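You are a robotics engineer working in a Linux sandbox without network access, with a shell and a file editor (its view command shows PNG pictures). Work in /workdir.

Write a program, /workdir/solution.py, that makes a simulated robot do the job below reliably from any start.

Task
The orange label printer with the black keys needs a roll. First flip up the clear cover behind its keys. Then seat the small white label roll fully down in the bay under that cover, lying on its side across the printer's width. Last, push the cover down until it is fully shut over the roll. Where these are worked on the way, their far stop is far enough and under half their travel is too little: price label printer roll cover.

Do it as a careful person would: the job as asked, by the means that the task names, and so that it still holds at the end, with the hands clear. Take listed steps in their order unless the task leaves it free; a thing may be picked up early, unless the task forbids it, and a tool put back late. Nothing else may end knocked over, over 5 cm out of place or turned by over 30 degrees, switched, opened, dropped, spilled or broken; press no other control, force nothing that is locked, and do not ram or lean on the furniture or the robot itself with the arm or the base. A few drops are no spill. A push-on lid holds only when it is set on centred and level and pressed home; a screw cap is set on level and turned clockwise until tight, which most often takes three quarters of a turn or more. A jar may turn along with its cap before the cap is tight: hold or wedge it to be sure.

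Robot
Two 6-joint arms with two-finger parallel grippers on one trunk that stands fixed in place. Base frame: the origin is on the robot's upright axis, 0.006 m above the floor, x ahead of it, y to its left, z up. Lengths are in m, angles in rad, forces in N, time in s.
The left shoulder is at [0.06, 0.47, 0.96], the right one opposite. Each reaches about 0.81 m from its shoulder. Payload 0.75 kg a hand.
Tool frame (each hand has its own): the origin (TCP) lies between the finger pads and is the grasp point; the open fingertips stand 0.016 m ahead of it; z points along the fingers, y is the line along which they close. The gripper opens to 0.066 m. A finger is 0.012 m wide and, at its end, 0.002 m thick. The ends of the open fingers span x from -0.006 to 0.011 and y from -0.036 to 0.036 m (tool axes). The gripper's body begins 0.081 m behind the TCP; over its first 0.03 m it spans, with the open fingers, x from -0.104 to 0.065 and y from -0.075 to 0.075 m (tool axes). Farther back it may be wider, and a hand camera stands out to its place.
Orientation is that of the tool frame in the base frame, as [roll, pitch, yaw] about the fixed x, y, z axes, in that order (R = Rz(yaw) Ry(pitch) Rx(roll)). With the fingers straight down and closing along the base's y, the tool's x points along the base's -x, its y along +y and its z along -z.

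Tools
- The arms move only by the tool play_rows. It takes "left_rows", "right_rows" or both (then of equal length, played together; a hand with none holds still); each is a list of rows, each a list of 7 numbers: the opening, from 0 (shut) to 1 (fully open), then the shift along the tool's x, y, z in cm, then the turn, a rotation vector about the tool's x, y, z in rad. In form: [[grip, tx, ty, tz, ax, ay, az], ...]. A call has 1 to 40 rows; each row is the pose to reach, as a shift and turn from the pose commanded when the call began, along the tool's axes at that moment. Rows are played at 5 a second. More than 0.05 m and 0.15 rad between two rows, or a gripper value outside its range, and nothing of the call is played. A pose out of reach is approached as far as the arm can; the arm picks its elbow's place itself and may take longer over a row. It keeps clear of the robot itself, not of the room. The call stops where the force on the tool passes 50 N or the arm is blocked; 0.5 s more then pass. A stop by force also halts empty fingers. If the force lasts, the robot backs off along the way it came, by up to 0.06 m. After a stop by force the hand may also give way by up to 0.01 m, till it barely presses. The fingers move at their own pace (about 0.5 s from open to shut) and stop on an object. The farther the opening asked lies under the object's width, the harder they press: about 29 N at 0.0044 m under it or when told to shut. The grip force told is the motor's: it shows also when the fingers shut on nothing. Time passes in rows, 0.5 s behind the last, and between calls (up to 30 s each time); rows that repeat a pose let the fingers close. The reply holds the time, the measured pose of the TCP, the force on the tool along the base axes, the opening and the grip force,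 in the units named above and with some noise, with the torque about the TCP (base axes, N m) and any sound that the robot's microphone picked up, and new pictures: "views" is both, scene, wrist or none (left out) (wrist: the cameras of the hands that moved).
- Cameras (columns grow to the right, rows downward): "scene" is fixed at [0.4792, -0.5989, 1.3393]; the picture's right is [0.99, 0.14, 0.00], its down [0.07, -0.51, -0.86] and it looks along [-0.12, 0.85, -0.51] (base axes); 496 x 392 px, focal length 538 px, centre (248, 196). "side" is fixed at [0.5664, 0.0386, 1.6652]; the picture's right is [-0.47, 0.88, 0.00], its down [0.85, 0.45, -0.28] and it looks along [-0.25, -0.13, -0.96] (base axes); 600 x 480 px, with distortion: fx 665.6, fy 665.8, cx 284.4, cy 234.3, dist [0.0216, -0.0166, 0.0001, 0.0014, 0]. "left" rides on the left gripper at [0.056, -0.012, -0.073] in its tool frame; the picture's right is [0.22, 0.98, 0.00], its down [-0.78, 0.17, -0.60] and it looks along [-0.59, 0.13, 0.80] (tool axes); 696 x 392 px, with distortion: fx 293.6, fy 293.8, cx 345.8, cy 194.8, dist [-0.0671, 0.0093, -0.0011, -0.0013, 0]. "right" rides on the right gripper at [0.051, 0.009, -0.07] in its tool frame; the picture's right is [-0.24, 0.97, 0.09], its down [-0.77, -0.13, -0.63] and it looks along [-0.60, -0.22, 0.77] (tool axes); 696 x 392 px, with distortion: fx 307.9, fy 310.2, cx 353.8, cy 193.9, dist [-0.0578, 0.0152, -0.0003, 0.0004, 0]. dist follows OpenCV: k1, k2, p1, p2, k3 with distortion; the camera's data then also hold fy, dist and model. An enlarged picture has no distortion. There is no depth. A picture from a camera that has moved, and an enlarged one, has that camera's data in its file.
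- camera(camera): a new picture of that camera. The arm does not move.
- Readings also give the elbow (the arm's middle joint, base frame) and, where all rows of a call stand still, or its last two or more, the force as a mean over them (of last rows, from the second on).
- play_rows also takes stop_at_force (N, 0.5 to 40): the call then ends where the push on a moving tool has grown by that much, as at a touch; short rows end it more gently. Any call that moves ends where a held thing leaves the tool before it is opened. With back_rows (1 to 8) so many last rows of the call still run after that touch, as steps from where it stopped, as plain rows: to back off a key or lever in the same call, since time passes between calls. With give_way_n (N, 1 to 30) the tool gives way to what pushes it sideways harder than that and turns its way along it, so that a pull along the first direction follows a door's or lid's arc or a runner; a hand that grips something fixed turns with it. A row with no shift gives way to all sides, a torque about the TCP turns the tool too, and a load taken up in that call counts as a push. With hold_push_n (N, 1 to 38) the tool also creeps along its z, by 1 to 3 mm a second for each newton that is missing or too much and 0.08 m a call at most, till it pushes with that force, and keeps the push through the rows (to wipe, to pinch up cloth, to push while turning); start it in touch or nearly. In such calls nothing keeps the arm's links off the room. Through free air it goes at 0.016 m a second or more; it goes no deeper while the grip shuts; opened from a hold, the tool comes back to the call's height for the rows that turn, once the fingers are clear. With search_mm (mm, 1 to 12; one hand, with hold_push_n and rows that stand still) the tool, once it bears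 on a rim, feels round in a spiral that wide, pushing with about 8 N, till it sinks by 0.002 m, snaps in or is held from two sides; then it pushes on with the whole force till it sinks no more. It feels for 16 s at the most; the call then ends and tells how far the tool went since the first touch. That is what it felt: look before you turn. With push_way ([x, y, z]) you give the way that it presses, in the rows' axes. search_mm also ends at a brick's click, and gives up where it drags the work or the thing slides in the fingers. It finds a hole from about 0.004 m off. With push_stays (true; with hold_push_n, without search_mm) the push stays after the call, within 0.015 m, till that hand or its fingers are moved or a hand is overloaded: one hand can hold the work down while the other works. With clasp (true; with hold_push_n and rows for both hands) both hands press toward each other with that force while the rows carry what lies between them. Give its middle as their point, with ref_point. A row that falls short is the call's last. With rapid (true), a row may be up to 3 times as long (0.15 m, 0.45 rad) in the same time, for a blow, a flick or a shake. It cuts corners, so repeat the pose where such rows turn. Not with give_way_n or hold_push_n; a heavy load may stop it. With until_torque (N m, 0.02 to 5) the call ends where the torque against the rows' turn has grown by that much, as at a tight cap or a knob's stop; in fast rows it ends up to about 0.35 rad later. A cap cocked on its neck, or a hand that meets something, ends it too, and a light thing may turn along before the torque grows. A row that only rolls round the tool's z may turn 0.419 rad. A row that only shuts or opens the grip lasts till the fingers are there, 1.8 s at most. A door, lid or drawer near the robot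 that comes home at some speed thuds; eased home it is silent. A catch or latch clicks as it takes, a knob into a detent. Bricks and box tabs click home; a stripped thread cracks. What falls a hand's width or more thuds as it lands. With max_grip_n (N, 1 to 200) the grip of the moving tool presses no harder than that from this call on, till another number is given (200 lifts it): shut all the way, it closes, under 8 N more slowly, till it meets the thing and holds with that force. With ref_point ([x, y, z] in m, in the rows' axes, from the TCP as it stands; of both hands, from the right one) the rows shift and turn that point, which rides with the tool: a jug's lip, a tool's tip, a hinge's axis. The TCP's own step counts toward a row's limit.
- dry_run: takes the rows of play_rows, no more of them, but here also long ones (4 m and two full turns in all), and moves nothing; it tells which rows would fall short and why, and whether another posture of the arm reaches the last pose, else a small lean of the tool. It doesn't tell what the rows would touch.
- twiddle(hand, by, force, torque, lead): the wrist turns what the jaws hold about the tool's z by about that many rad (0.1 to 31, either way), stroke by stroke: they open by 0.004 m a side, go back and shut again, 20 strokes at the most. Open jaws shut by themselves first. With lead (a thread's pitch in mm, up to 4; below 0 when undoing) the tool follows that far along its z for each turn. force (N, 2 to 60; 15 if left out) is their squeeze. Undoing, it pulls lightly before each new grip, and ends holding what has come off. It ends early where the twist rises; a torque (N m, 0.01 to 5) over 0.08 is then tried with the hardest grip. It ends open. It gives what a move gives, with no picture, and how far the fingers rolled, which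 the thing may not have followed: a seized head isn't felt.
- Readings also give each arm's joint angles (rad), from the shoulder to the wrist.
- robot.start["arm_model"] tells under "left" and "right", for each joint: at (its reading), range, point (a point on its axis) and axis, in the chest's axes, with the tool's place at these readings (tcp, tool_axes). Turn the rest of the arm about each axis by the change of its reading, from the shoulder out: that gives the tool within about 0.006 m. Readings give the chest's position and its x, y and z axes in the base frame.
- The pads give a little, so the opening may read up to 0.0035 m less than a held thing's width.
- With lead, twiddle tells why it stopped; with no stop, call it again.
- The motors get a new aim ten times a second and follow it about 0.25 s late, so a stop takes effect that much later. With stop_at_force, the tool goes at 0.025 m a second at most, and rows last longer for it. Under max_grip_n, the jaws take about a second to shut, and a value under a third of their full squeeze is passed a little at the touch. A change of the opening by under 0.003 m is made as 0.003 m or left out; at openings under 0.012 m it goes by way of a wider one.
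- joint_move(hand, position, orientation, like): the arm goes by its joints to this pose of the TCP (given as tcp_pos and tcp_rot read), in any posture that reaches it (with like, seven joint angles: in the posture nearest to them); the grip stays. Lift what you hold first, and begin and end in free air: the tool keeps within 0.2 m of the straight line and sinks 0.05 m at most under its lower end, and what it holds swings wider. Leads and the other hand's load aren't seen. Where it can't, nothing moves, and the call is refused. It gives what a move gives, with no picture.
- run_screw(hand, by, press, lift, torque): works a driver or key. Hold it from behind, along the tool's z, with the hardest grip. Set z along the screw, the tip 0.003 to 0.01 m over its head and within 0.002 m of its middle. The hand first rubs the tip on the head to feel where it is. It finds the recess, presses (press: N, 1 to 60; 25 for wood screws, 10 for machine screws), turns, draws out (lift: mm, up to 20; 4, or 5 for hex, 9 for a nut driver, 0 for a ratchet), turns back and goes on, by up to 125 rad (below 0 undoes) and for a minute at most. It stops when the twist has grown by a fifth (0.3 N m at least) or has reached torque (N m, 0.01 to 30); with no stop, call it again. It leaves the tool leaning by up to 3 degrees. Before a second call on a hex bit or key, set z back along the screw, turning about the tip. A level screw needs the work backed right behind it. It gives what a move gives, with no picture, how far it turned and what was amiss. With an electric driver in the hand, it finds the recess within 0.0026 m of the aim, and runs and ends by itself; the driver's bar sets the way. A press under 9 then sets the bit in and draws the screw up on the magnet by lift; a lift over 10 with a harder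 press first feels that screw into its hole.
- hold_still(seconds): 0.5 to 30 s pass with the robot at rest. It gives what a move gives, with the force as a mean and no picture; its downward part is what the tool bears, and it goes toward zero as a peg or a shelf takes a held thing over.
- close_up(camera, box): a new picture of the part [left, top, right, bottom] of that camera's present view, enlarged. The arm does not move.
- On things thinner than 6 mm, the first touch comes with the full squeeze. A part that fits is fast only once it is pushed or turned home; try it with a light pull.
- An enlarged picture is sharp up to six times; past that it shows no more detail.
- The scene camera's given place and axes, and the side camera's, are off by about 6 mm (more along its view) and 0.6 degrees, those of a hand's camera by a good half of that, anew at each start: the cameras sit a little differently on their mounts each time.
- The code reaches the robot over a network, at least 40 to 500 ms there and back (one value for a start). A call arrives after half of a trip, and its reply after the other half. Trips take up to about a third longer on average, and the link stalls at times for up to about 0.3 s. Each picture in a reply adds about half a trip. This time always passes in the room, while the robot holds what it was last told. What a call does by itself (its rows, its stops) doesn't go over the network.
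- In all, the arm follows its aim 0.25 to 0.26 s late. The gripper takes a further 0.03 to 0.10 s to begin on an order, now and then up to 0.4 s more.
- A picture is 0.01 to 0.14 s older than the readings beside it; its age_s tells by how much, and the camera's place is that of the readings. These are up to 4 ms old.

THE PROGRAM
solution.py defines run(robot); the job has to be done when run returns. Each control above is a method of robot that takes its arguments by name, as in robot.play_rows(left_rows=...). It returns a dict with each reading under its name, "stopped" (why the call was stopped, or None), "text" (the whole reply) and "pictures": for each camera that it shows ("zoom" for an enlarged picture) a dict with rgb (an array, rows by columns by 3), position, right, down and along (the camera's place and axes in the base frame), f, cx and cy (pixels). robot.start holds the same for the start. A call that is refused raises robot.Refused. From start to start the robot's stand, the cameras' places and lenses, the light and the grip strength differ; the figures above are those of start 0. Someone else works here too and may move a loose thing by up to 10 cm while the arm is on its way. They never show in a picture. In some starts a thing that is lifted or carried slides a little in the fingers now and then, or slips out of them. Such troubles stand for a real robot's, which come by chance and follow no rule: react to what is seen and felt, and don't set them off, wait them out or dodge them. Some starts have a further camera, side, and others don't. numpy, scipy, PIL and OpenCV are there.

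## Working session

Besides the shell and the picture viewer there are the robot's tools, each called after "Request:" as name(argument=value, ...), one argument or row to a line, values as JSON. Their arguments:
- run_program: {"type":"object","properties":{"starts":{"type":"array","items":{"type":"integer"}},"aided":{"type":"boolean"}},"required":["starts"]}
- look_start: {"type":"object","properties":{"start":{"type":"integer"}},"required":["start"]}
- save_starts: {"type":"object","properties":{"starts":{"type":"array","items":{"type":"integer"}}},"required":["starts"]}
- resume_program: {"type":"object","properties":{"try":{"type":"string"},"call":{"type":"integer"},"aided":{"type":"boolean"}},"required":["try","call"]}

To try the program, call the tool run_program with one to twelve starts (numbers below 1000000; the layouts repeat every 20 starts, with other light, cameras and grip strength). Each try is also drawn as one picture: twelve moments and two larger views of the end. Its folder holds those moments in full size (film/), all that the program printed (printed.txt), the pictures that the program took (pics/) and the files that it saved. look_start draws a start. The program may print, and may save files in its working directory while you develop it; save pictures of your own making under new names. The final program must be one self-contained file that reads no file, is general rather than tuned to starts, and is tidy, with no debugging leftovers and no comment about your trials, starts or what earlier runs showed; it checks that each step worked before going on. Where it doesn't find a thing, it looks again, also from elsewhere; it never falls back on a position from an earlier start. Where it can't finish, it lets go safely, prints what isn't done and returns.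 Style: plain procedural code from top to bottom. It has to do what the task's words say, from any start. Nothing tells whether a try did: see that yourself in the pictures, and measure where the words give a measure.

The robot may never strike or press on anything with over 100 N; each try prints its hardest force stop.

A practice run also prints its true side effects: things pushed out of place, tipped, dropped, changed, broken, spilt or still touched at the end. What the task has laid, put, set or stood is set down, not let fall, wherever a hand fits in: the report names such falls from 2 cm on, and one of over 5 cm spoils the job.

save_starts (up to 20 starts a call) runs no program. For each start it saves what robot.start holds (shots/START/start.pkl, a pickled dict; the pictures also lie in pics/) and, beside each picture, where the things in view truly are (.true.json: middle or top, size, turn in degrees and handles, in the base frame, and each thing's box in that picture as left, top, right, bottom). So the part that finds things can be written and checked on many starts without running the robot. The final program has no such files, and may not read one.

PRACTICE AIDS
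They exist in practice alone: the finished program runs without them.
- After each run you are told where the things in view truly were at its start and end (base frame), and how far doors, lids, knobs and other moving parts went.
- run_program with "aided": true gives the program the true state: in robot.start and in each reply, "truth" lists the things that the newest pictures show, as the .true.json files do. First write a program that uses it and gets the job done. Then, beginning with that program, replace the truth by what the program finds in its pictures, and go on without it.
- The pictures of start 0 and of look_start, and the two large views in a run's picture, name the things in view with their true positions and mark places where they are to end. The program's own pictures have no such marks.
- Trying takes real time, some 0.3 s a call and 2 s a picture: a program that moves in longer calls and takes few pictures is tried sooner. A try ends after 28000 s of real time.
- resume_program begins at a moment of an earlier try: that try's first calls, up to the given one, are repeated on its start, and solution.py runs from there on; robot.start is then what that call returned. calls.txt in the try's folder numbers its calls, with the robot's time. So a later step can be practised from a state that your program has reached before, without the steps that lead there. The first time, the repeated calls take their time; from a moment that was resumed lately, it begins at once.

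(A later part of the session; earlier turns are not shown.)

```bash
cd /workdir && cat w/p/e_task.py w/p/z_dev.py; cat w/mkdev.sh w/mkfinal.sh w/ed.py w/dv.py w/sv.py
```

```text
# ---------------------------------------------------------------- working the cover

def unlatch_cover(job, angle):
    """Lift the cover out of its catch by the tab, while the left hand holds the printer down."""
    left, right = job.left, job.right
    at_tab = hand_at(hand_rotation(0, 38, 15), on_cover(angle, TAB_MIDDLE), [-0.0005, 0, 0.012])
    right.grip = 0.046
    approach(job, right, shifted(at_tab, x=-0.075, z=0.03), 0.02)
    approach(job, right, shifted(at_tab, x=-0.03, z=0.012), 0.006)
    settle(job, right, at_tab)
    set_grip(job, right, 0)
    if abs(right.opening - 2 * TAB_HALF[1]) > 0.004:
        raise Setback("the fingers missed the cover's tab")

    *way_in, on_display = [hand_at(hand_rotation(-85, pitch) @ about("z", -8), [0.002, y, z]) for pitch, y, z in
                           ((42, 0.15, 0.12), (54, 0.09, 0.08), (58, 0.055, 0.064), (58, 0.03, 0.052))]
    left.grip = 0
    for tool, within in zip(way_in, (0.03, 0.012, 0.006)):
        approach(job, left, tool, within)
    move(job, left, on_display, pace=0.008, touching=True)
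    press(job, left, [3, 0, -27])

    pinch = tool_pose(job, right)
    pads = apply(inv(pinch), on_cover(angle, TAB_MIDDLE))
    arc = [hand_at(about("y", 0.45 * lift) @ pinch[:3, :3], on_cover(angle + lift, TAB_MIDDLE), pads)
           for lift in range(4, 33, 4)]
    for tool in arc[:-1]:  #DEV
        move(job, right, tool, pace=0.003, touching=True)  #DEV
    arc = arc[-1:]  #DEV
    move(job, right, *arc, pace=0.003, touching=True)
    trace_tab(job, right)  #DEV
    set_grip(job, right, 0.04)
    move(job, left, *way_in[::-1], lookout(left))
    move(job, right, shifted(tool_pose(job, right), x=-0.04, z=0.03))


def swing_cover_up(job, angle, beyond):
    """Push the unlatched cover to its far stop, with the shut fingers under its front rim."""
    right = job.right
    rim, finger_back = [0.0255, -0.01, 0.051], [-0.0076, 0, 0.003]
    arc = [hand_at(hand_rotation(15, 28 + 0.22 * a), on_cover(a, rim), finger_back)
           for a in np.linspace(np.clip(angle, 30, 70), 89 + beyond, 8)]
    approach(job, right, hand_at(hand_rotation(15, 30), [-0.04, -0.01, 0.10]), 0.01)
    set_grip(job, right, 0)
    move(job, right, shifted(arc[0], x=-0.03))
    move(job, right, *arc, pace=0.006, touching=True)
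    trace_tab(job, right)  #DEV
    move(job, right, shifted(arc[-1], x=-0.04), shifted(arc[-1], x=-0.08, z=0.04), pace=0.012)


def push_cover_down(job, angle, deeper, force):
    """Draw the cover forward with the shut fingers laid over its tab, and press it home."""
    right = job.right
    arc = [hand_at(hand_rotation(40, 32 + a / 8), on_cover(a, [0.024 + deeper, 0.004, 0.086 + 0.008 * a / 90]))
           for a in np.linspace(angle, 0, 12)]
    approach(job, right, hand_at(hand_rotation(40, 20), [-0.02, -0.05, 0.14]), 0.015)
    set_grip(job, right, 0)
    over = shifted(arc[0], z=0.175 - arc[0][2, 3])
    move(job, right, shifted(tool_pose(job, right), z=0.02), over, shifted(arc[0], z=0.02))
    trace_tab(job, right)  #DEV
    for tool in arc[:-1]:  #DEV
        move(job, right, tool, pace=0.006, touching=True)  #DEV
        job.robot.camera(camera="scene")  #DEV
    arc = arc[-1:]  #DEV
    move(job, right, *arc, pace=0.006, touching=True)
    for part in (0.5, 1):
        press(job, right, [0, 0, -part * force])
    trace_tab(job, right)  #DEV
    move(job, right, shifted(tool_pose(job, right), z=0.05))


# ---------------------------------------------------------------- carrying the roll

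def grasp_pose(roll, pitch, lean):
    """The tool's pose on a lying roll, as deep as the lower fingertip has room for."""
    room = 0.012 if roll[2, 3] < 2 * ROLL_RADIUS else 0.009
    (sin_pitch, sin_lean), (cos_pitch, cos_lean) = (f(np.radians([pitch, lean])) for f in (np.sin, np.cos))
    depth = np.clip((room - 0.023 * abs(sin_lean)) / cos_lean, 0.004, 0.0095)
    along = 0.0177 - (depth - 0.0054 * sin_pitch) / cos_pitch
    return hand_at(hand_rotation(heading(roll), pitch, lean), roll[:3, 3], [0.001, 0, along])


def seat_pose(arm, held, lean):
    """The tool's pose with the held roll in the bay and the fingertips just over the bay's ribs."""
    pitch = np.degrees(np.arctan2(held[2, 0], -held[0, 0]))
    tool = hand_at(hand_rotation(-90 * arm.side, pitch, lean * arm.side), SEAT + [0.001, 0, 0], held[:3, 3])
    lowest = apply(tool, np.vstack(fingers(RELEASE_OPENING)))[:, 2].min()
    return shifted(tool, z=max(0.002, DECK + 0.0045 - lowest))


def best_lean(job, arm, held):
    """The cost and the lean toward the robot with which this arm best lays the roll in the bay."""
    return min((awkwardness(job, arm, seat_pose(arm, held, lean), RELEASE_OPENING) + lean / 15, lean)
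               for lean in (15, 20, 25, 30))


def plan_grasp(job, roll):
    """The arm, the roll's pose as that arm takes it (end for end or not), the pitch and the lean."""
    plans = []
    for arm in job.arms:
        for flip, pitch, lean in grid([0, 180], [42, 32, 20], range(-24, 25, 8)):
            taken = roll @ pose(about("z", flip))
            tool = grasp_pose(taken, pitch, lean)
            cost = awkwardness(job, arm, shifted(tool, z=0.003), GRASP_OPENING) + (lean / 12) ** 2
            if cost < np.inf:
                plans.append((cost + best_lean(job, arm, inv(tool) @ taken)[0], arm, taken, pitch, lean))
    cost, *plan = min(plans, key=lambda plan: plan[0], default=[np.inf])
    if cost > 25:
        raise Setback("the roll lies where no hand can take it")
    trace("plan", cost, plan[0].name, heading(plan[1]), plan[2:])  #DEV
    return plan


def pick_roll(job, roll):
    """Take the roll by its sides, following it by camera on the way in; gives the arm."""
    arm, roll, pitch, lean = plan_grasp(job, roll)
    high = backed_off(grasp_pose(roll, min(pitch, 30), lean), 0.075)
    move(job, arm, shifted(high, z=0.17 - high[2, 3]))
    for part, back, spread, swing in ((0.7, 0.075, 0.024, 15), (1, 0.03, 0.012, 5)):
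        move(job, arm, backed_off(grasp_pose(roll, part * pitch, lean), back))
        arm.grip = GRASP_OPENING
        roll = refit_roll(job, arm, roll, [spread, spread, spread / 2], swing)
        if roll is None:
            raise Setback("the roll is no longer where it was")
    set_grip(job, arm, GRASP_OPENING)
    tool = grasp_pose(roll, pitch, lean)
    move(job, arm, backed_off(tool, 0.022), pace=0.007)
    settle(job, arm, tool)
    refit_roll(job, arm, roll, [0.006, 0.006, 0.003], 0)  #DEV
    set_grip(job, arm, 0)
    if abs(arm.opening - 2 * ROLL_RADIUS) > 0.004:
        raise Setback("the fingers missed the roll")
    arm.held = inv(tool_pose(job, arm)) @ roll
    arm.held[1, 3] = 0
    arm.held[:3, :3] = tool[:3, :3].T @ roll[:3, :3] @ about("x", lean)
    arm.picked_at = tool_pose(job, arm)
    move(job, arm, shifted(arm.picked_at, z=0.035), pace=0.01)
    check_hold(job, arm)
    return arm


def check_hold(job, arm):
    """Make sure that the roll is still in the fingers, and see where it sits in them."""
    if abs(arm.opening - 2 * ROLL_RADIUS) > 0.006:
        raise Setback("the roll has left the fingers")
    tool = tool_pose(job, arm)
    roll = refit_roll(job, arm, tool @ arm.held, [0.012, 0, 0.009], 0)
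    if roll is not None:
        arm.held = inv(tool) @ roll
    trace("  held", np.round(arm.held[:3, 3] * 1000, 1), np.round(arm.held[:3, 0], 3), arm.opening)  #DEV


def seat_roll(job, arm):
    """Carry the held roll in from the side, lay it in the bay and draw the hand back."""
    _, lean = best_lean(job, arm, arm.held)
    trace("lean", lean, _)  #DEV
    seat = seat_pose(arm, arm.held, lean)
    approach(job, arm, shifted(seat, x=-0.02, y=0.11 * arm.side, z=0.035), 0.02)
    approach(job, arm, shifted(seat, x=-0.008, y=0.014 * arm.side, z=0.018), 0.006)
    check_hold(job, arm)
    settle(job, arm, seat_pose(arm, arm.held, lean))
    trace_tab(job, arm)  #DEV
    set_grip(job, arm, RELEASE_OPENING)
    arm.held = None
    arm.grip = 0.038
    clear = backed_off(tool_pose(job, arm), 0.04)
    move(job, arm, clear, pace=0.008)
    move(job, arm, shifted(clear, x=-0.04, z=0.04))


def is_seated(roll):
    off = np.abs(roll[:3, 3] - SEAT)
    return (off < [0.0045, 0.008, 0.003]).all() and abs(roll[1, 0]) > np.cos(np.radians(8))


# ---------------------------------------------------------------- the job
# Each step looks first. It gives True if its part is done, and else makes one attempt at it.

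def open_cover(job, attempt):
    angle = cover_angle(job)
    if angle < 18:
        unlatch_cover(job, max(angle, 0))
    elif angle < 87:
        swing_cover_up(job, angle, min(2 * attempt, 8) if angle > 70 else 0)
    return angle >= 87


def load_roll(job, attempt):
    arm = next((arm for arm in job.arms if arm.held is not None), None)
    if arm is None:
        roll = find_roll(job)
        if is_seated(roll):
            return True
        arm = pick_roll(job, roll)
    seat_roll(job, arm)
    return False


def shut_cover(job, attempt):
    angle = cover_angle(job)
    if angle >= 1:
        push_cover_down(job, angle, min(0.003 * attempt, 0.009), min(20 + 5 * attempt, 35))
    return angle < 1


def withdraw(job):
    """Let go of anything but a well held roll, and take both hands back to their resting poses."""
    for arm in job.arms:
        if abs(arm.opening - 2 * ROLL_RADIUS) > 0.006:
            arm.held = None
        if arm.held is None and arm.grip == 0 and arm.opening > 0.002:
            set_grip(job, arm, min(arm.opening + 0.01, FULL_OPENING))
    for arm in job.arms:
        tool = tool_pose(job, arm)
        if tool[2, 3] < 0.16:
            clear = backed_off(tool, 0.06)
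            move(job, arm, clear, shifted(clear, z=max(0.17 - clear[2, 3], 0)), lookout(arm))


def work_at(job, step):
    """Repeat a step until it is seen to be done; gives whether it is."""
    for attempt in range(8):
        if attempt > 3: break  #DEV
        try:
            if step(job, attempt):
                return True
        except Setback as setback:
            trace("SETBACK", setback)  #DEV
            print("Trying again:", setback)
            withdraw(job)
    return False


def get_ready(robot):
    start = robot.start
    arms = [SimpleNamespace(name=name, side=side, model=start["arm_model"][name],
                            chest=np.array(start["chest position"]), offsets=np.zeros(6),
                            low=np.array([-4, -40, -14, -6, -6, -4]) / 1000,
                            high=np.array([4, -4, 5, 3, 3, 4]) / 1000, grip=FULL_OPENING, held=None)
            for name, side in (("left", 1), ("right", -1))]
    job = SimpleNamespace(robot=robot, arms=arms, left=arms[0], right=arms[1], printer=pose(),
                          doubt=np.diag([0.0] * 4 + [0.02, 0.02, 0.03, 0.05, 0.05, 0.05] * 2) ** 2)
    take_readings(job, start)
    for arm in arms:
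        arm.mount = camera_on_hand(start["pictures"][arm.name], arm.reading, arm.opening)
    for arm in arms:
        arm.aim = pose(hand_rotation(-30 * arm.side, 10), [0.27, 0.22 * arm.side, 1.08])
        take_readings(job, robot.joint_move(
            hand=arm.name, position=arm.aim[:3, 3].tolist(),
            orientation=Rotation.from_matrix(arm.aim[:3, :3]).as_euler("xyz").tolist()))
    return job


def run(robot):
    job = get_ready(robot)
    find_printer(job)
    survey(job, job.left)
    for step in (open_cover, load_roll, shut_cover):
        if not work_at(job, step):
            print("Not done:", step.__name__)
            return
    print("Done")


# ---- DEV wrapper
import pickle, sys, traceback
np.set_printoptions(precision=4, suppress=True, linewidth=170)
_OUT = []; _LOG = []; _S = SimpleNamespace(last=None, n=0)
def _fl(x):
    if isinstance(x,(list,tuple,np.ndarray)): return '('+' '.join(_fl(y) for y in x)+')'
    return ('%.4g'%(x+0.0)) if isinstance(x,(float,np.floating)) else str(x)
def trace(*a, end=0):
    if end: _OUT[-1] += ' '.join(_fl(x) for x in a)[3:]
    else: _OUT.append('%3d '%_S.n+' '.join(_fl(x) for x in a))
def trace_move(job, arm, goal, way, lead):
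    r = _S.last; T = tool_pose(job, arm)
    trace(sys._getframe(2).f_code.co_name[:7] + '/' + sys._getframe(1).f_code.co_name[:1], arm.name[0], np.round(apply(T, FINGERTIP)*1000), 'err', np.round((T[:3,3]-goal[:3,3])*1000,1), ''.join('-0+'[int(x)+1] for x in way), np.round(lead*1000), 'F', np.round(r[arm.name+'_wrist_force']), arm.opening)
def trace_view(view): _LOG[-1]['view'] = view
def trace_tab(job, arm):
    look(job, arm)
class _Robot:
    def __init__(s, robot): s._r = robot; s.start = robot.start; s.Refused = robot.Refused
    def __getattr__(s, name):
        def call(**kw):
            r = getattr(s._r, name)(**kw); _S.n += 1
            _LOG.append(dict(n=_S.n, name=name, kw=kw, r=dict(r)))
            if 't' in r: _S.last = r
            odd = [l for l in r['text'].split('\n') if l and not l.startswith(('t:','left_','right_','chest','left joints','right joints','picture'))]
            if odd and name != 'camera': trace('   >>', *odd)
            t = r.get('truth')
            if t:
                T = {x['name']: x for x in (t['things'] if isinstance(t, dict) else t)}
                c = T.get('price label printer roll cover'); k = T.get('label roll')
                now = (c and (c['now'], c['pivot']), k and k.get('centre'))
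                if now != getattr(_S, 'truth', None) and name == 'camera': _S.truth = now; trace('      true', now)
            return r
        return call
_run = run
def run(robot):
    _LOG.append(dict(n=0, name='start', kw={}, r=dict(robot.start)))
    try:
        _run(_Robot(robot))
    except Exception:
        trace(traceback.format_exc()); print(traceback.format_exc()[-300:])
    finally:
        open('out.txt', 'w').write('\n'.join(_OUT) + '\n')
        for e in _LOG:
            if 'view' in e: e['view'] = {k: v for k, v in vars(e['view']).items() if np.size(v) < 100}
        pickle.dump(_LOG, open('log.pkl', 'wb'))
#!/bin/bash
cd /workdir/w/p; cat [a-z]_*.py > ../../solution.py; python -m py_compile ../../solution.py; rm -rf ../../__pycache__
#!/bin/bash
cd /workdir/w/p; cat [a-y]_*.py | grep -v '#DEV' > ../../solution.py; python -m py_compile ../../solution.py; rm -rf ../../__pycache__
import glob
def rep(a,b,n=1):
    hit=[f for f in glob.glob('/workdir/w/p/*.py') if a in open(f).read()]
    assert len(hit)==1,(a,hit)
    s=open(hit[0]).read();assert n is None or s.count(a)==n,(a,s.count(a));open(hit[0],'w').write(s.replace(a,b))
def func(name,text):
    import re
    for f in glob.glob('/workdir/w/p/[a-y]*.py'):
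        s=open(f).read();m=re.search(r'^def '+name+r'\(.*?(?=\n\n\n|\Z)',s,re.S|re.M)
        if m:
            e=m.end()+(0 if text else 3)
            open(f,'w').write(s[:m.start()]+text.strip('\n')+s[e:]+('\n' if m.end()==len(s) else ''));return
    raise KeyError(name)
import sys,time
from common import *
np.set_printoptions(precision=4,suppress=True,linewidth=170)
TR=[]
def trace(*a,**k): TR.append(a)
import glob
for f in sorted(glob.glob('/workdir/w/p/[a-y]_*.py')): exec(compile(open(f).read(),f,'exec'))
def true_printer(T):
    pv=np.array(T['price label printer roll cover']['pivot'])
    K=[np.array(t['centre']) for n,t in T.items() if 'key' in n]
    if len(K)==12: d=pv-np.mean(K,0); a=np.degrees(np.arctan2(d[1],d[0]))
    else: a=T["label printer's roll bay"]['yaw']+90
    return pose(about('z',a),pv-about('z',a)@[0.095,0,0.052])
def perr(A,B):
    D=inv(A)@B
    return np.round(D[:3,3]*1000,1),np.round(np.degrees(turn_vector(D[:3,:3])),1)
ALL=sorted(int(s.split('/')[-1]) for s in glob.glob('/workdir/shots/*'))
def drawon(im,view,T,ol,z,col=(255,0,0)):
    for p in pixels(view,apply(T,ol(T)[:,:3])): cv2.circle(im,tuple(np.round((p+.5)*z-.5).astype(int).tolist()),1,col,-1)
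def big(pic,z=2): return cv2.resize(pic['rgb'][:,:,::-1],None,fx=z,fy=z,interpolation=cv2.INTER_CUBIC)
def fl(x):
    if isinstance(x,(list,tuple)): return '('+' '.join(fl(y) for y in x)+')'
    return ('%.4g'%x) if isinstance(x,(float,np.floating)) else str(x)
# show views: sv.py run [call numbers]
from dv import *
d=glob.glob(f'/workdir/runs/{sys.argv[1]}*')[0];L=pickle.load(open(d+'/log.pkl','rb'))
N=[int(x) for x in sys.argv[2:]];ims=[]
for e in L:
    if e['name']=='camera' and (not N or e['n'] in N or (len(N)==2 and N[1]<0 and N[0]<=e['n']<=-N[1])):
        p=list(e['r']['pictures'].values())[0];v=prepare(p);im=big(p,2);w=e.get('view',{})
        if 'printer' in w: drawon(im,v,w['printer'],printer_outline,2)
        if 'roll' in w: drawon(im,v,w['printer']@w['roll'],roll_outline,2,(0,160,0))
        cv2.putText(im,f"{e['n']} {e['kw']['camera']}",(10,50),0,1.6,(0,255,255),3);ims.append(im)
c=1 if len(ims)==1 else 2 if len(ims)<5 else 3 if len(ims)<13 else 4
w={1:1200,2:800,3:600,4:480}[c];mont(ims,c,'a.png',(w,w*392//696))
```

Request:
run_program(
  starts=[1],
  aided=true,
)

```text
start 1: the program ran to its end; ended at 201 s after 112 calls; force stops 0; side effects: none; picture: runs/011_start1/film.png
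truly, at the start (base frame, m): price label printer roll cover middle [0.474, -0.037, 0.878], turned to -0.0 degrees (shut 0.0, open 90.0); label roll middle [0.444, 0.102, 0.818], turned -84.0 degrees; label printer's roll bay top [0.479, -0.036, 0.854], turned -84.0 degrees; price label printer print key middle [0.345, -0.084, 0.832], slid to -0.0 (shut 0.0, open 0.002); price label printer nine key middle [0.365, -0.082, 0.837], slid to -0.0 (shut 0.0, open 0.002); price label printer zero key middle [0.341, -0.05, 0.832], slid to -0.0 (shut 0.0, open 0.002); price label printer six key middle [0.385, -0.08, 0.841], slid to -0.0 (shut 0.0, open 0.002); price label printer eight key middle [0.361, -0.048, 0.837], slid to -0.0 (shut 0.0, open 0.002); price label printer five key middle [0.381, -0.046, 0.841], slid to -0.0 (shut 0.0, open 0.002); price label printer three key middle [0.405, -0.078, 0.846], slid to -0.0 (shut 0.0, open 0.002); price label printer clear key middle [0.338, -0.017, 0.832], slid to -0.0 (shut 0.0, open 0.002); price label printer two key middle [0.401, -0.044, 0.846], slid to -0.0 (shut 0.0, open 0.002); price label printer seven key middle [0.358, -0.015, 0.837], slid to -0.0 (shut 0.0, open 0.002); price label printer four key middle [0.378, -0.012, 0.841], slid to -0.0 (shut 0.0, open 0.002); price label printer one key middle [0.398, -0.01, 0.846], slid to -0.0 (shut 0.0, open 0.002); price label printer middle [0.424, -0.042, 0.832], turned -84.0 degrees
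truly, at the end (base frame, m): price label printer roll cover middle [0.475, -0.039, 0.878], turned to -0.0 degrees (shut 0.0, open 90.0); label roll middle [0.48, -0.037, 0.868], turned 7.0 degrees; label printer's roll bay top [0.48, -0.039, 0.854], turned -84.0 degrees; price label printer six key middle [0.386, -0.083, 0.841], slid to -0.0 (shut 0.0, open 0.002); price label printer three key middle [0.406, -0.081, 0.846], slid to -0.0 (shut 0.0, open 0.002); price label printer nine key middle [0.366, -0.086, 0.837], slid to -0.0 (shut 0.0, open 0.002); price label printer print key middle [0.346, -0.088, 0.832], slid to -0.0 (shut 0.0, open 0.002); price label printer seven key middle [0.358, -0.018, 0.837], slid to -0.0 (shut 0.0, open 0.002); price label printer four key middle [0.378, -0.016, 0.841], slid to -0.0 (shut 0.0, open 0.002); price label printer clear key middle [0.339, -0.02, 0.832], slid to -0.0 (shut 0.0, open 0.002); price label printer one key middle [0.398, -0.014, 0.846], slid to -0.0 (shut 0.0, open 0.002); price label printer five key middle [0.382, -0.05, 0.841], slid to -0.0 (shut 0.0, open 0.002); price label printer two key middle [0.402, -0.047, 0.846], slid to -0.0 (shut 0.0, open 0.002); price label printer eight key middle [0.362, -0.052, 0.837], slid to -0.0 (shut 0.0, open 0.002); price label printer zero key middle [0.342, -0.054, 0.832], slid to -0.0 (shut 0.0, open 0.002); price label printer middle [0.425, -0.045, 0.832], turned -84.0 degrees
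truly, parts that move: price label printer roll cover turns from 0 (shut) to 90 (open) degrees: -0 at the start, -0 to 90 on the way, -0 at the end; price label printer print key slides from 0 (shut) to 2 (open) mm: -0 at the start, -0 to -0 on the way, -0 at the end; price label printer nine key slides from 0 (shut) to 2 (open) mm: -0 at the start, -0 to -0 on the way, -0 at the end; price label printer zero key slides from 0 (shut) to 2 (open) mm: -0 at the start, -0 to -0 on the way, -0 at the end; price label printer six key slides from 0 (shut) to 2 (open) mm: -0 at the start, -0 to -0 on the way, -0 at the end; price label printer eight key slides from 0 (shut) to 2 (open) mm: -0 at the start, -0 to -0 on the way, -0 at the end; price label printer five key slides from 0 (shut) to 2 (open) mm: -0 at the start, -0 to -0 on the way, -0 at the end; price label printer three key slides from 0 (shut) to 2 (open) mm: -0 at the start, -0 to -0 on the way, -0 at the end
Trying again: the roll lies where no hand can take it
Done
```

```bash
cd /workdir && cat runs/011_start1/out.txt
```

```text
  3       true ((0 (0.519 -0.032 0.856)) (0.444 0.102 0.818))
  3 printer (0.4204 -0.03608 0.8107) 6.228
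  4 approac/m l (-81 160 200) err (-0.8 0.5 0.2) ++---- (1 -1 -18 -2 -4 -2) F (-7 12 -3) 0.0659
  5   sight l 313 0.95 e (-22.2 1.8 1.8) (0.3 1.6 -4)  5 (1 -12 1 41 26 -69) (419 -44 807) 6.7
  6 approac/m r (-79 -161 200) err (0.8 -0.6 0.3) -+++-- (-1 -3 4 2 -2 0) F (-1 0 7) 0.0659
  7   sight r 299 1 e (-13.4 -8 -4.1) (-1.1 1.8 2.4)  3 (-12 -3 -3 17 46 -46) (416 -42 806) 6.3
  7 tab 0 0.93 1
  8 approac/m r (-56 2 106) err (-0.9 0.2 0.4) ++---+ (2 -1 -16 -5 -4 -3) F (-5 -12 2) 0.046
  9   sight r 291 0.91 e (-5 1.8 -1.1) (0.2 0.3 0.6)  1 (-6 2 2 14 34 -37) (417 -41 803) 6.1
 10 approac/m r (-10 2 87) err (0.4 1 -0.2) -+-+-- (-2 -4 -13 3 0 -8) F (-8 -11 2) 0.046
 11   sight r 183 0.81 e (-0.3 0.2 -0.1) (0 0 -0.1)  0 (-6 2 2 14 35 -36) (418 -41 803) 6.1
 12 settle/m r (18 1 74) err (-1.1 -0.4 -0.9) -+-+-- (-1 -2 -15 -12 -4 4) F (-9 -10 4) 0.046
 13 grip right 0 0.0293
 14 approac/m l (1 152 118) err (-0.6 1.8 -1.6) -+++-- (-3 0 -3 3 -1 -1) F (1 -1 6) 0
 15       true ((0 (0.519 -0.032 0.857)) (0.444 0.102 0.818))
 15   sight l 277 0.88 e (5.7 2 -0.5) (0.1 -0.7 0.6)  4 (-14 -14 20 49 4 -98) (419 -41 803) 5.9
 16 approac/m l (3 90 80) err (1.1 0.1 0.5) ++-+-- (3 0 -11 21 0 -20) F (-9 10 4) 0
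 17   sight l 191 0.77 e (1 0.2 -0.7) (-0.2 -0.3 -0.1)  1 (-16 -9 14 50 7 -104) (419 -42 803) 5.8
 18 approac/m l (1 56 62) err (-0.5 0.9 -1.6) ++-+-- (3 -1 -15 17 -1 -14) F (-9 10 6) 0
 19   sight l 164 0.66 e (0.1 0.4 -0.5) (-0.2 -0.2 0)  1 (-17 -6 11 50 8 -106) (420 -42 803) 5.7
 20 unlatch/m l (2 28 53) err (0 -1.5 0.6) ++-+-+ (2 -3 -8 18 -3 -14) F (-10 12 6) 0
 21 unlatch/p l (5 29 53) err (2.4 -0.3 0.6) 000000 (-6 66 39 -68 -98 0) F (4 -10 26) 0
 22 unlatch/m r (21 1 79) err (-0.6 -1 -0.4) ---++- (-2 -40 -13 -10 -6 0) F (-2 -4 -10) 0.0293
 23 unlatch/m r (24 1 85) err (-0.3 -0.8 0.5) -0-++- (-3 -39 -14 -2 -3 -17) F (-2 -5 -9) 0.0293
 24 unlatch/m r (25 1 87) err (-1.9 -0.7 -2.9) -+-++- (-4 -3 -22 1 4 -24) F (-12 -13 0) 0.0293
 25 unlatch/m r (27 1 90) err (-2.8 -0.7 -4.1) -+-++- (-5 -5 -20 -3 -3 -24) F (-14 -14 2) 0.0293
 26 unlatch/m r (28 1 93) err (-4.5 -1 -5.5) -+-++- (-6 -4 -25 -10 -3 -21) F (-17 -17 -1) 0.0293
 27 unlatch/m r (31 1 97) err (-5 -0.6 -5.6) -+-++- (-7 -7 -19 -10 -12 -27) F (-20 -22 -1) 0.0293
 28 unlatch/m r (34 2 100) err (-6.5 0 -6.8) -+-++- (-11 -9 -19 -5 -16 -31) F (-22 -24 -1) 0.0293
 29 unlatch/m r (37 1 104) err (-6.9 -0.3 -6.4) -+-++- (-10 -8 -17 -8 -21 -36) F (-15 -10 7) 0.0293
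 30       true ((25 (0.519 -0.032 0.857)) (0.444 0.102 0.818))
 31 grip right 0.04 0.0402
 32 unlatch/m l (-80 161 201) err (-0.4 1.1 0.6) +---++ (4 -33 -22 -5 8 4) F (0 0 -9) 0
 33 unlatch/m r (2 4 133) err (1.9 -1.7 -5.9) +-+-++ (6 -54 11 -2 -6 8) F (12 16 -2) 0.0402
 34 approac/m r (-82 -161 204) err (-1.9 -1.2 4.1) --+++- (-4 -33 4 1 -3 -2) F (9 9 0) 0.0659
 35       true ((26.8 (0.52 -0.032 0.856)) (0.444 0.102 0.818))
 35   sight r 325 1 e (-0.2 0.2 -0.3) (0.1 0 0)  0 (-10 3 0 14 37 -34) (420 -42 803) 5.7
 35 tab 27 0.92 1
 36 approac/m r (-40 -10 101) err (0.3 0.4 0.8) ++---+ (7 -4 -7 -16 -10 18) F (-6 -13 0) 0.0659
 37   sight r 268 0.98 e (-1.1 0.1 0.7) (-0.1 -0.1 -0.2)  1 (-9 2 0 13 39 -32) (420 -42 803) 5.8
 38 grip right 0 0
 39 swing_c/m r (3 -11 67) err (-0.9 -1.3 -1.9) -+---+ (-5 -5 -14 -5 -10 -2) F (-9 -12 2) 0
 40 swing_c/m r (97 -8 103) err (0.7 0.7 -1.2) -+---+ (-4 -8 -10 -3 -6 -1) F (-11 -12 2) 0
 41       true ((88.4 (0.522 -0.031 0.856)) (0.444 0.102 0.818))
 42 swing_c/m r (14 -9 141) err (-1.6 0.2 -3.5) +-+++- (3 -44 2 -1 -4 -2) F (10 14 -5) 0
 43 approac/m r (-80 -161 203) err (0 -1 2.7) --+++- (-5 -31 -3 5 5 -9) F (10 11 1) 0.0659
 44       true ((89 (0.522 -0.031 0.856)) (0.444 0.102 0.818))
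 44   sight r 325 1 e (-1 -0.5 -0.2) (0.1 0 -0.6)  3 (-10 0 2 14 39 -32) (421 -43 803) 6
 44 tab 89.9 0.95 1
 45 approac/m l (-80 160 200) err (-0.2 -0.3 0.1) ++--++ (2 1 -22 -1 11 3) F (-8 13 -6) 0.0659
 46   sight l 310 0.95 e (-4.8 0.7 -0.3) (0.1 0.2 -0.6)  5 (-15 -9 14 55 10 -112) (421 -43 803) 6
 46 rolls ((1 (34 141 13) 0) (1 (34 141 13) 0) (0.42 (-1 13 58) -90))
 46 plan 1.404 left -0.09924 (32 0)
 47 pick_ro/m l (-3 143 154) err (-1.4 2 -0.6) ++--++ (2 4 -27 -4 5 1) F (-9 14 -2) 0.0659
 48 pick_ro/m l (5 142 72) err (-1.4 1.4 -4) -+++-- (-2 -2 -4 8 -3 -10) F (2 -4 6) 0.0659
 49   roll 1 (1.1 0.5 -0.1) (34.7 141.3 13.4) (0 1.7 0)
 50 pick_ro/m l (22 142 32) err (0.7 0.8 -0.3) +++--+ (5 2 -7 -5 5 5) F (2 -3 5) 0.0441
 51   roll 1 (0.6 -0.1 0.5) (35.3 141.1 13.9) (0 1.1 -0.1)
 52 grip left 0.044 0.0441
 53 pick_ro/m l (29 139 27) err (2.4 -2 1.2) -+---+ (-1 -5 -12 -4 -2 6) F (-9 11 4) 0.0441
 54 settle/m l (39 141 8) err (1.1 0.1 0.8) -+---+ (-1 -4 -14 -2 -5 1) F (-11 13 5) 0.0441
 55   roll 0.97 (-0.4 0 0.6) (34.9 141.1 14.6) (0 1 0)
 56 grip left 0 0.0254
 57 pick_ro/m l (38 144 36) err (-1 2.9 -7) 0--++- (1 -45 -20 5 7 -7) F (0 1 -10) 0.0254
 58       true ((89 (0.522 -0.031 0.856)) (0.443 0.104 0.846))
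 58   roll 0.88 (-0.1 0.3 0.3) (34.1 143.7 42.2) (0.5 1.4 0.4)
 58   held (2.2 0.3 9.5) (-0.84 0 0.543) 0.0254
 58 lean 20 1.378
 59 approac/m l (37 104 98) err (-0.4 -1.4 0.1) --++-- (-2 -46 2 7 -12 -4) F (11 -12 -4) 0.0254
 60       true ((89 (0.522 -0.031 0.856)) (0.451 0.073 0.905))
 60   sight l 194 0.82 e (0.1 -0.5 -1.5) (0.3 0.5 -0.5)  4 (-15 -6 12 55 13 -112) (421 -43 803) 6.2
 61 approac/m l (49 9 79) err (-0.7 -1.2 -2.2) ++--++ (3 -11 -10 -7 1 13) F (-12 16 0) 0.0254
 62       true ((89 (0.522 -0.031 0.856)) (0.472 -0.02 0.886))
 62   sight l 149 0.93 e (-1.2 1.3 -0.7) (-0.7 -0.2 0.2)  9 (-14 -2 9 56 10 -110) (422 -45 803) 6.2
 63   roll 0.76 (0.9 1.9 -2.9) (47.2 16 81.3) (13.4 -17.8 -89.8)
 63   held (5.4 0.1 11) (-0.866 0 0.501) 0.0254
 64 settle/m l (57 -5 64) err (0.3 1 1.4) ++--++ (7 -4 -17 -17 3 19) F (-16 20 -1) 0.0254
 65       true ((89 (0.522 -0.031 0.856)) (0.483 -0.034 0.872))
 66 grip left 0.033 0.0335
 67 seat_ro/m l (46 14 93) err (-0.1 -0.8 -4.1) --+++- (-3 -54 5 7 1 -3) F (15 -19 -4) 0.0382
 68 seat_ro/m l (6 14 138) err (-0.2 -0.3 0.6) +-+-++ (3 -51 5 -4 -1 7) F (15 -19 -2) 0.0382
 69 approac/m l (-80 161 205) err (-0.2 0.7 4.8) +-+-++ (1 -40 4 3 1 2) F (10 -15 2) 0.0659
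 70       true ((89 (0.522 -0.031 0.856)) (0.483 -0.034 0.868))
 70   sight l 310 0.96 e (0.5 -0.5 1.7) (-0.2 -0.2 -0.1)  1 (-14 -3 7 55 10 -110) (422 -45 803) 6.2
 70 rolls ((0.68 (55 2 63) -87) (0.65 (56 1 63) -89) (0.5 (105 -55 14) -90))
 71 approac/m r (-80 -162 201) err (-0.1 -2 1.1) -+-++- (1 3 -19 -1 7 1) F (-10 -7 -6) 0.0659
 72   sight r 195 0.57 e (19.8 -2.1 8) (-0.8 0.3 -0.6) MOVED 37 (-12 -6 -7 12 46 -31) (404 -41 802) 6.7
 72 rolls ((0.97 (81 5 63) -90) (0.97 (81 5 63) -90) (0.55 (132 63 13) -90))
 72 SETBACK the roll lies where no hand can take it
 73 approac/m l (-80 160 203) err (-0.3 0.5 3.2) +-+--+ (1 -35 2 0 -7 0) F (9 -14 4) 0.0659
 74   sight l 317 0.95 e (-17.6 4.1 0.1) (0 -0.1 0.6) MOVED 0 (-13 -2 8 55 9 -111) (422 -45 802) 6.1
 74 rolls ((0.93 (56 2 63) -90) (0.93 (56 2 63) -90) (0.48 (112 -58 14) -91))
 75 approac/m r (-78 -160 199) err (2.4 -0.4 -1.3) +++--+ (5 -3 -2 -2 0 6) F (0 -2 5) 0.0659
 76   sight r 178 0.55 e (17.6 -5 1.8) (-1.3 0.2 -0.7) MOVED 19 (-10 -7 -12 6 54 -28) (404 -42 802) 6.9
 76 tab 74.1 0.09 0.2
 77 approac/m l (-80 161 202) err (-0.1 0.7 2.4) ++-0++ (2 2 -19 1 3 3) F (-7 13 -4) 0.0659
 78   sight l 313 0.94 e (-17.4 3.8 0) (-0.1 0 0.8) MOVED 0 (-13 -2 8 56 8 -111) (421 -46 802) 6
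 78 tab 89.7 0.94 0.98
 79 approac/m r (-20 -48 141) err (-0.3 1.7 1) ++---+ (1 -4 -10 -2 -8 2) F (-8 -10 1) 0.0659
 80   sight r 271 0.95 e (-2.6 -2.2 -9.4) (0.1 0.4 -0.2) MOVED 20 (-12 12 -14 11 48 -33) (424 -43 801) 6.3
 81 grip right 0 0
 82 push_co/m r (136 5 139) err (0.2 1.1 -3.4) -+++-- (-3 -9 -2 5 -1 -3) F (-2 0 5) 0
 84 push_co/m r (139 5 132) err (2.7 1.1 9.3) -+++-- (-2 1 4 2 6 -2) F (7 7 12) 0
 85       true ((90 (0.522 -0.031 0.856)) (0.483 -0.034 0.868))
 86 push_co/m r (127 6 136) err (1.6 1.4 8) +-+-++ (2 -26 2 -4 13 -2) F (10 8 3) 0
 87       true ((81.6 (0.522 -0.031 0.856)) (0.483 -0.034 0.868))
 88 push_co/m r (114 5 138) err (0.7 1 6.5) +-+-++ (2 -27 1 -6 8 6) F (16 14 5) 0
 89       true ((73.2 (0.522 -0.031 0.856)) (0.483 -0.034 0.868))
 90 push_co/m r (102 5 137) err (1.4 1.4 4.6) +-+-++ (3 -32 4 -7 8 4) F (14 14 3) 0
 91       true ((65.7 (0.522 -0.031 0.856)) (0.483 -0.034 0.868))
 92 push_co/m r (89 5 135) err (0.3 1 2.2) +-+-++ (3 -34 2 -10 5 12) F (12 12 2) 0
 93       true ((56.1 (0.522 -0.031 0.856)) (0.483 -0.034 0.868))
 94 push_co/m r (77 3 122) err (-0.4 -1.1 -8.2) +-+-++ (2 -46 -5 4 6 -3) F (17 14 -2) 0
 95       true ((42.8 (0.522 -0.031 0.856)) (0.483 -0.034 0.868))
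 96 push_co/m r (65 3 117) err (-0.6 -0.8 -8.9) +-+-0+ (2 -47 -6 3 8 -1) F (15 14 -2) 0
 97       true ((33.5 (0.522 -0.031 0.856)) (0.483 -0.034 0.868))
 98 push_co/m r (55 3 113) err (0.5 -1 -7.5) +-+-0+ (3 -48 -1 4 5 -4) F (13 15 -3) 0
 99       true ((25.7 (0.522 -0.031 0.856)) (0.483 -0.034 0.868))
100 push_co/m r (46 3 106) err (0.7 -1.2 -7.7) +-+--+ (3 -48 -2 6 -2 -5) F (14 15 -3) 0
101       true ((17.7 (0.522 -0.031 0.856)) (0.483 -0.034 0.868))
102 push_co/m r (38 3 99) err (1.7 -1.1 -6.4) +-+--+ (6 -49 5 -5 -7 10) F (14 14 -2) 0
103       true ((10.2 (0.522 -0.031 0.856)) (0.483 -0.034 0.868))
104 push_co/m r (32 3 91) err (1.9 -1 -5.6) +-+--+ (5 -47 2 5 0 -2) F (13 14 -3) 0
105       true ((2.7 (0.522 -0.031 0.856)) (0.483 -0.034 0.868))
106 push_co/m r (30 3 90) err (5.6 -1.1 4) +-+0-+ (10 -34 6 5 4 3) F (14 13 0) 0
107 push_co/p r (26 0 88) err (-3.3 -2.4 -1.9) 000000 (0 24 16 2 39 0) F (6 9 7) 0
108    >> heard: click
108 push_co/p r (22 -3 86) err (-4 -3.2 -1.6) 000000 (0 48 32 3 74 0) F (12 14 16) 0
109       true ((0 (0.52 -0.034 0.857)) (0.481 -0.036 0.868))
110 push_co/m r (21 -4 127) err (-0.3 -0.5 -8.8) 0--++- (2 -50 -11 -3 2 1) F (2 2 -9) 0
111 approac/m r (-80 -161 204) err (0 -1.5 4.1) --+++- (-2 -33 -1 5 1 2) F (11 11 1) 0.0659
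112       true ((0 (0.519 -0.035 0.856)) (0.48 -0.037 0.868))
112   sight r 327 1 e (3.3 3 -1.4) (0.3 -0.1 0.3)  14 (-11 14 -10 12 40 -28) (422 -44 801) 5.9
112 tab 0 0.95 0.98
```

View /workdir/runs/011_start1/film.png

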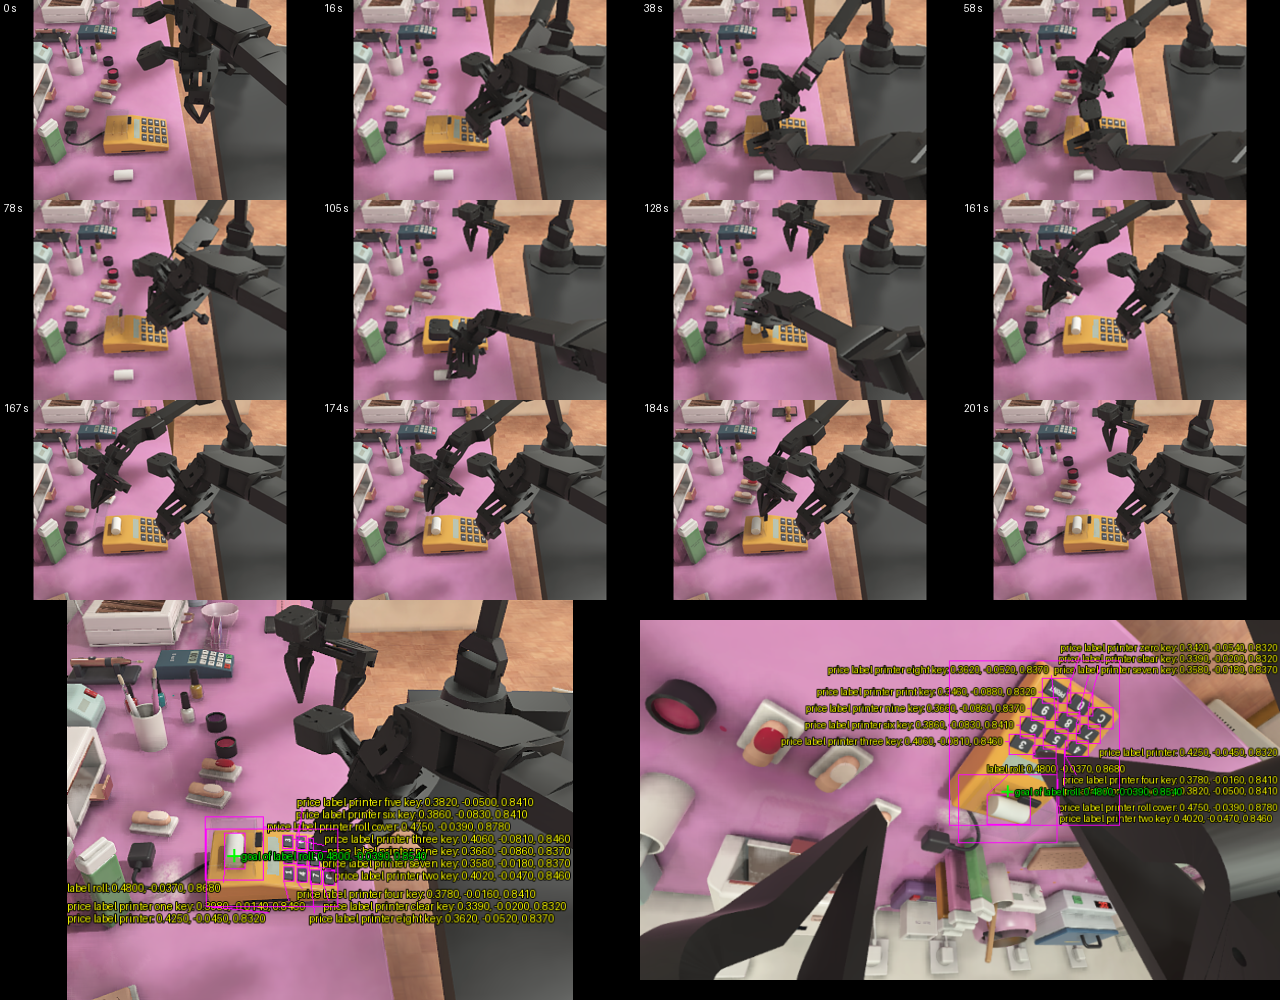

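```bash
cd /workdir/w && python sv.py 011 30 63 65 70 72 74 76 83 109
```

```text
(no output)
```

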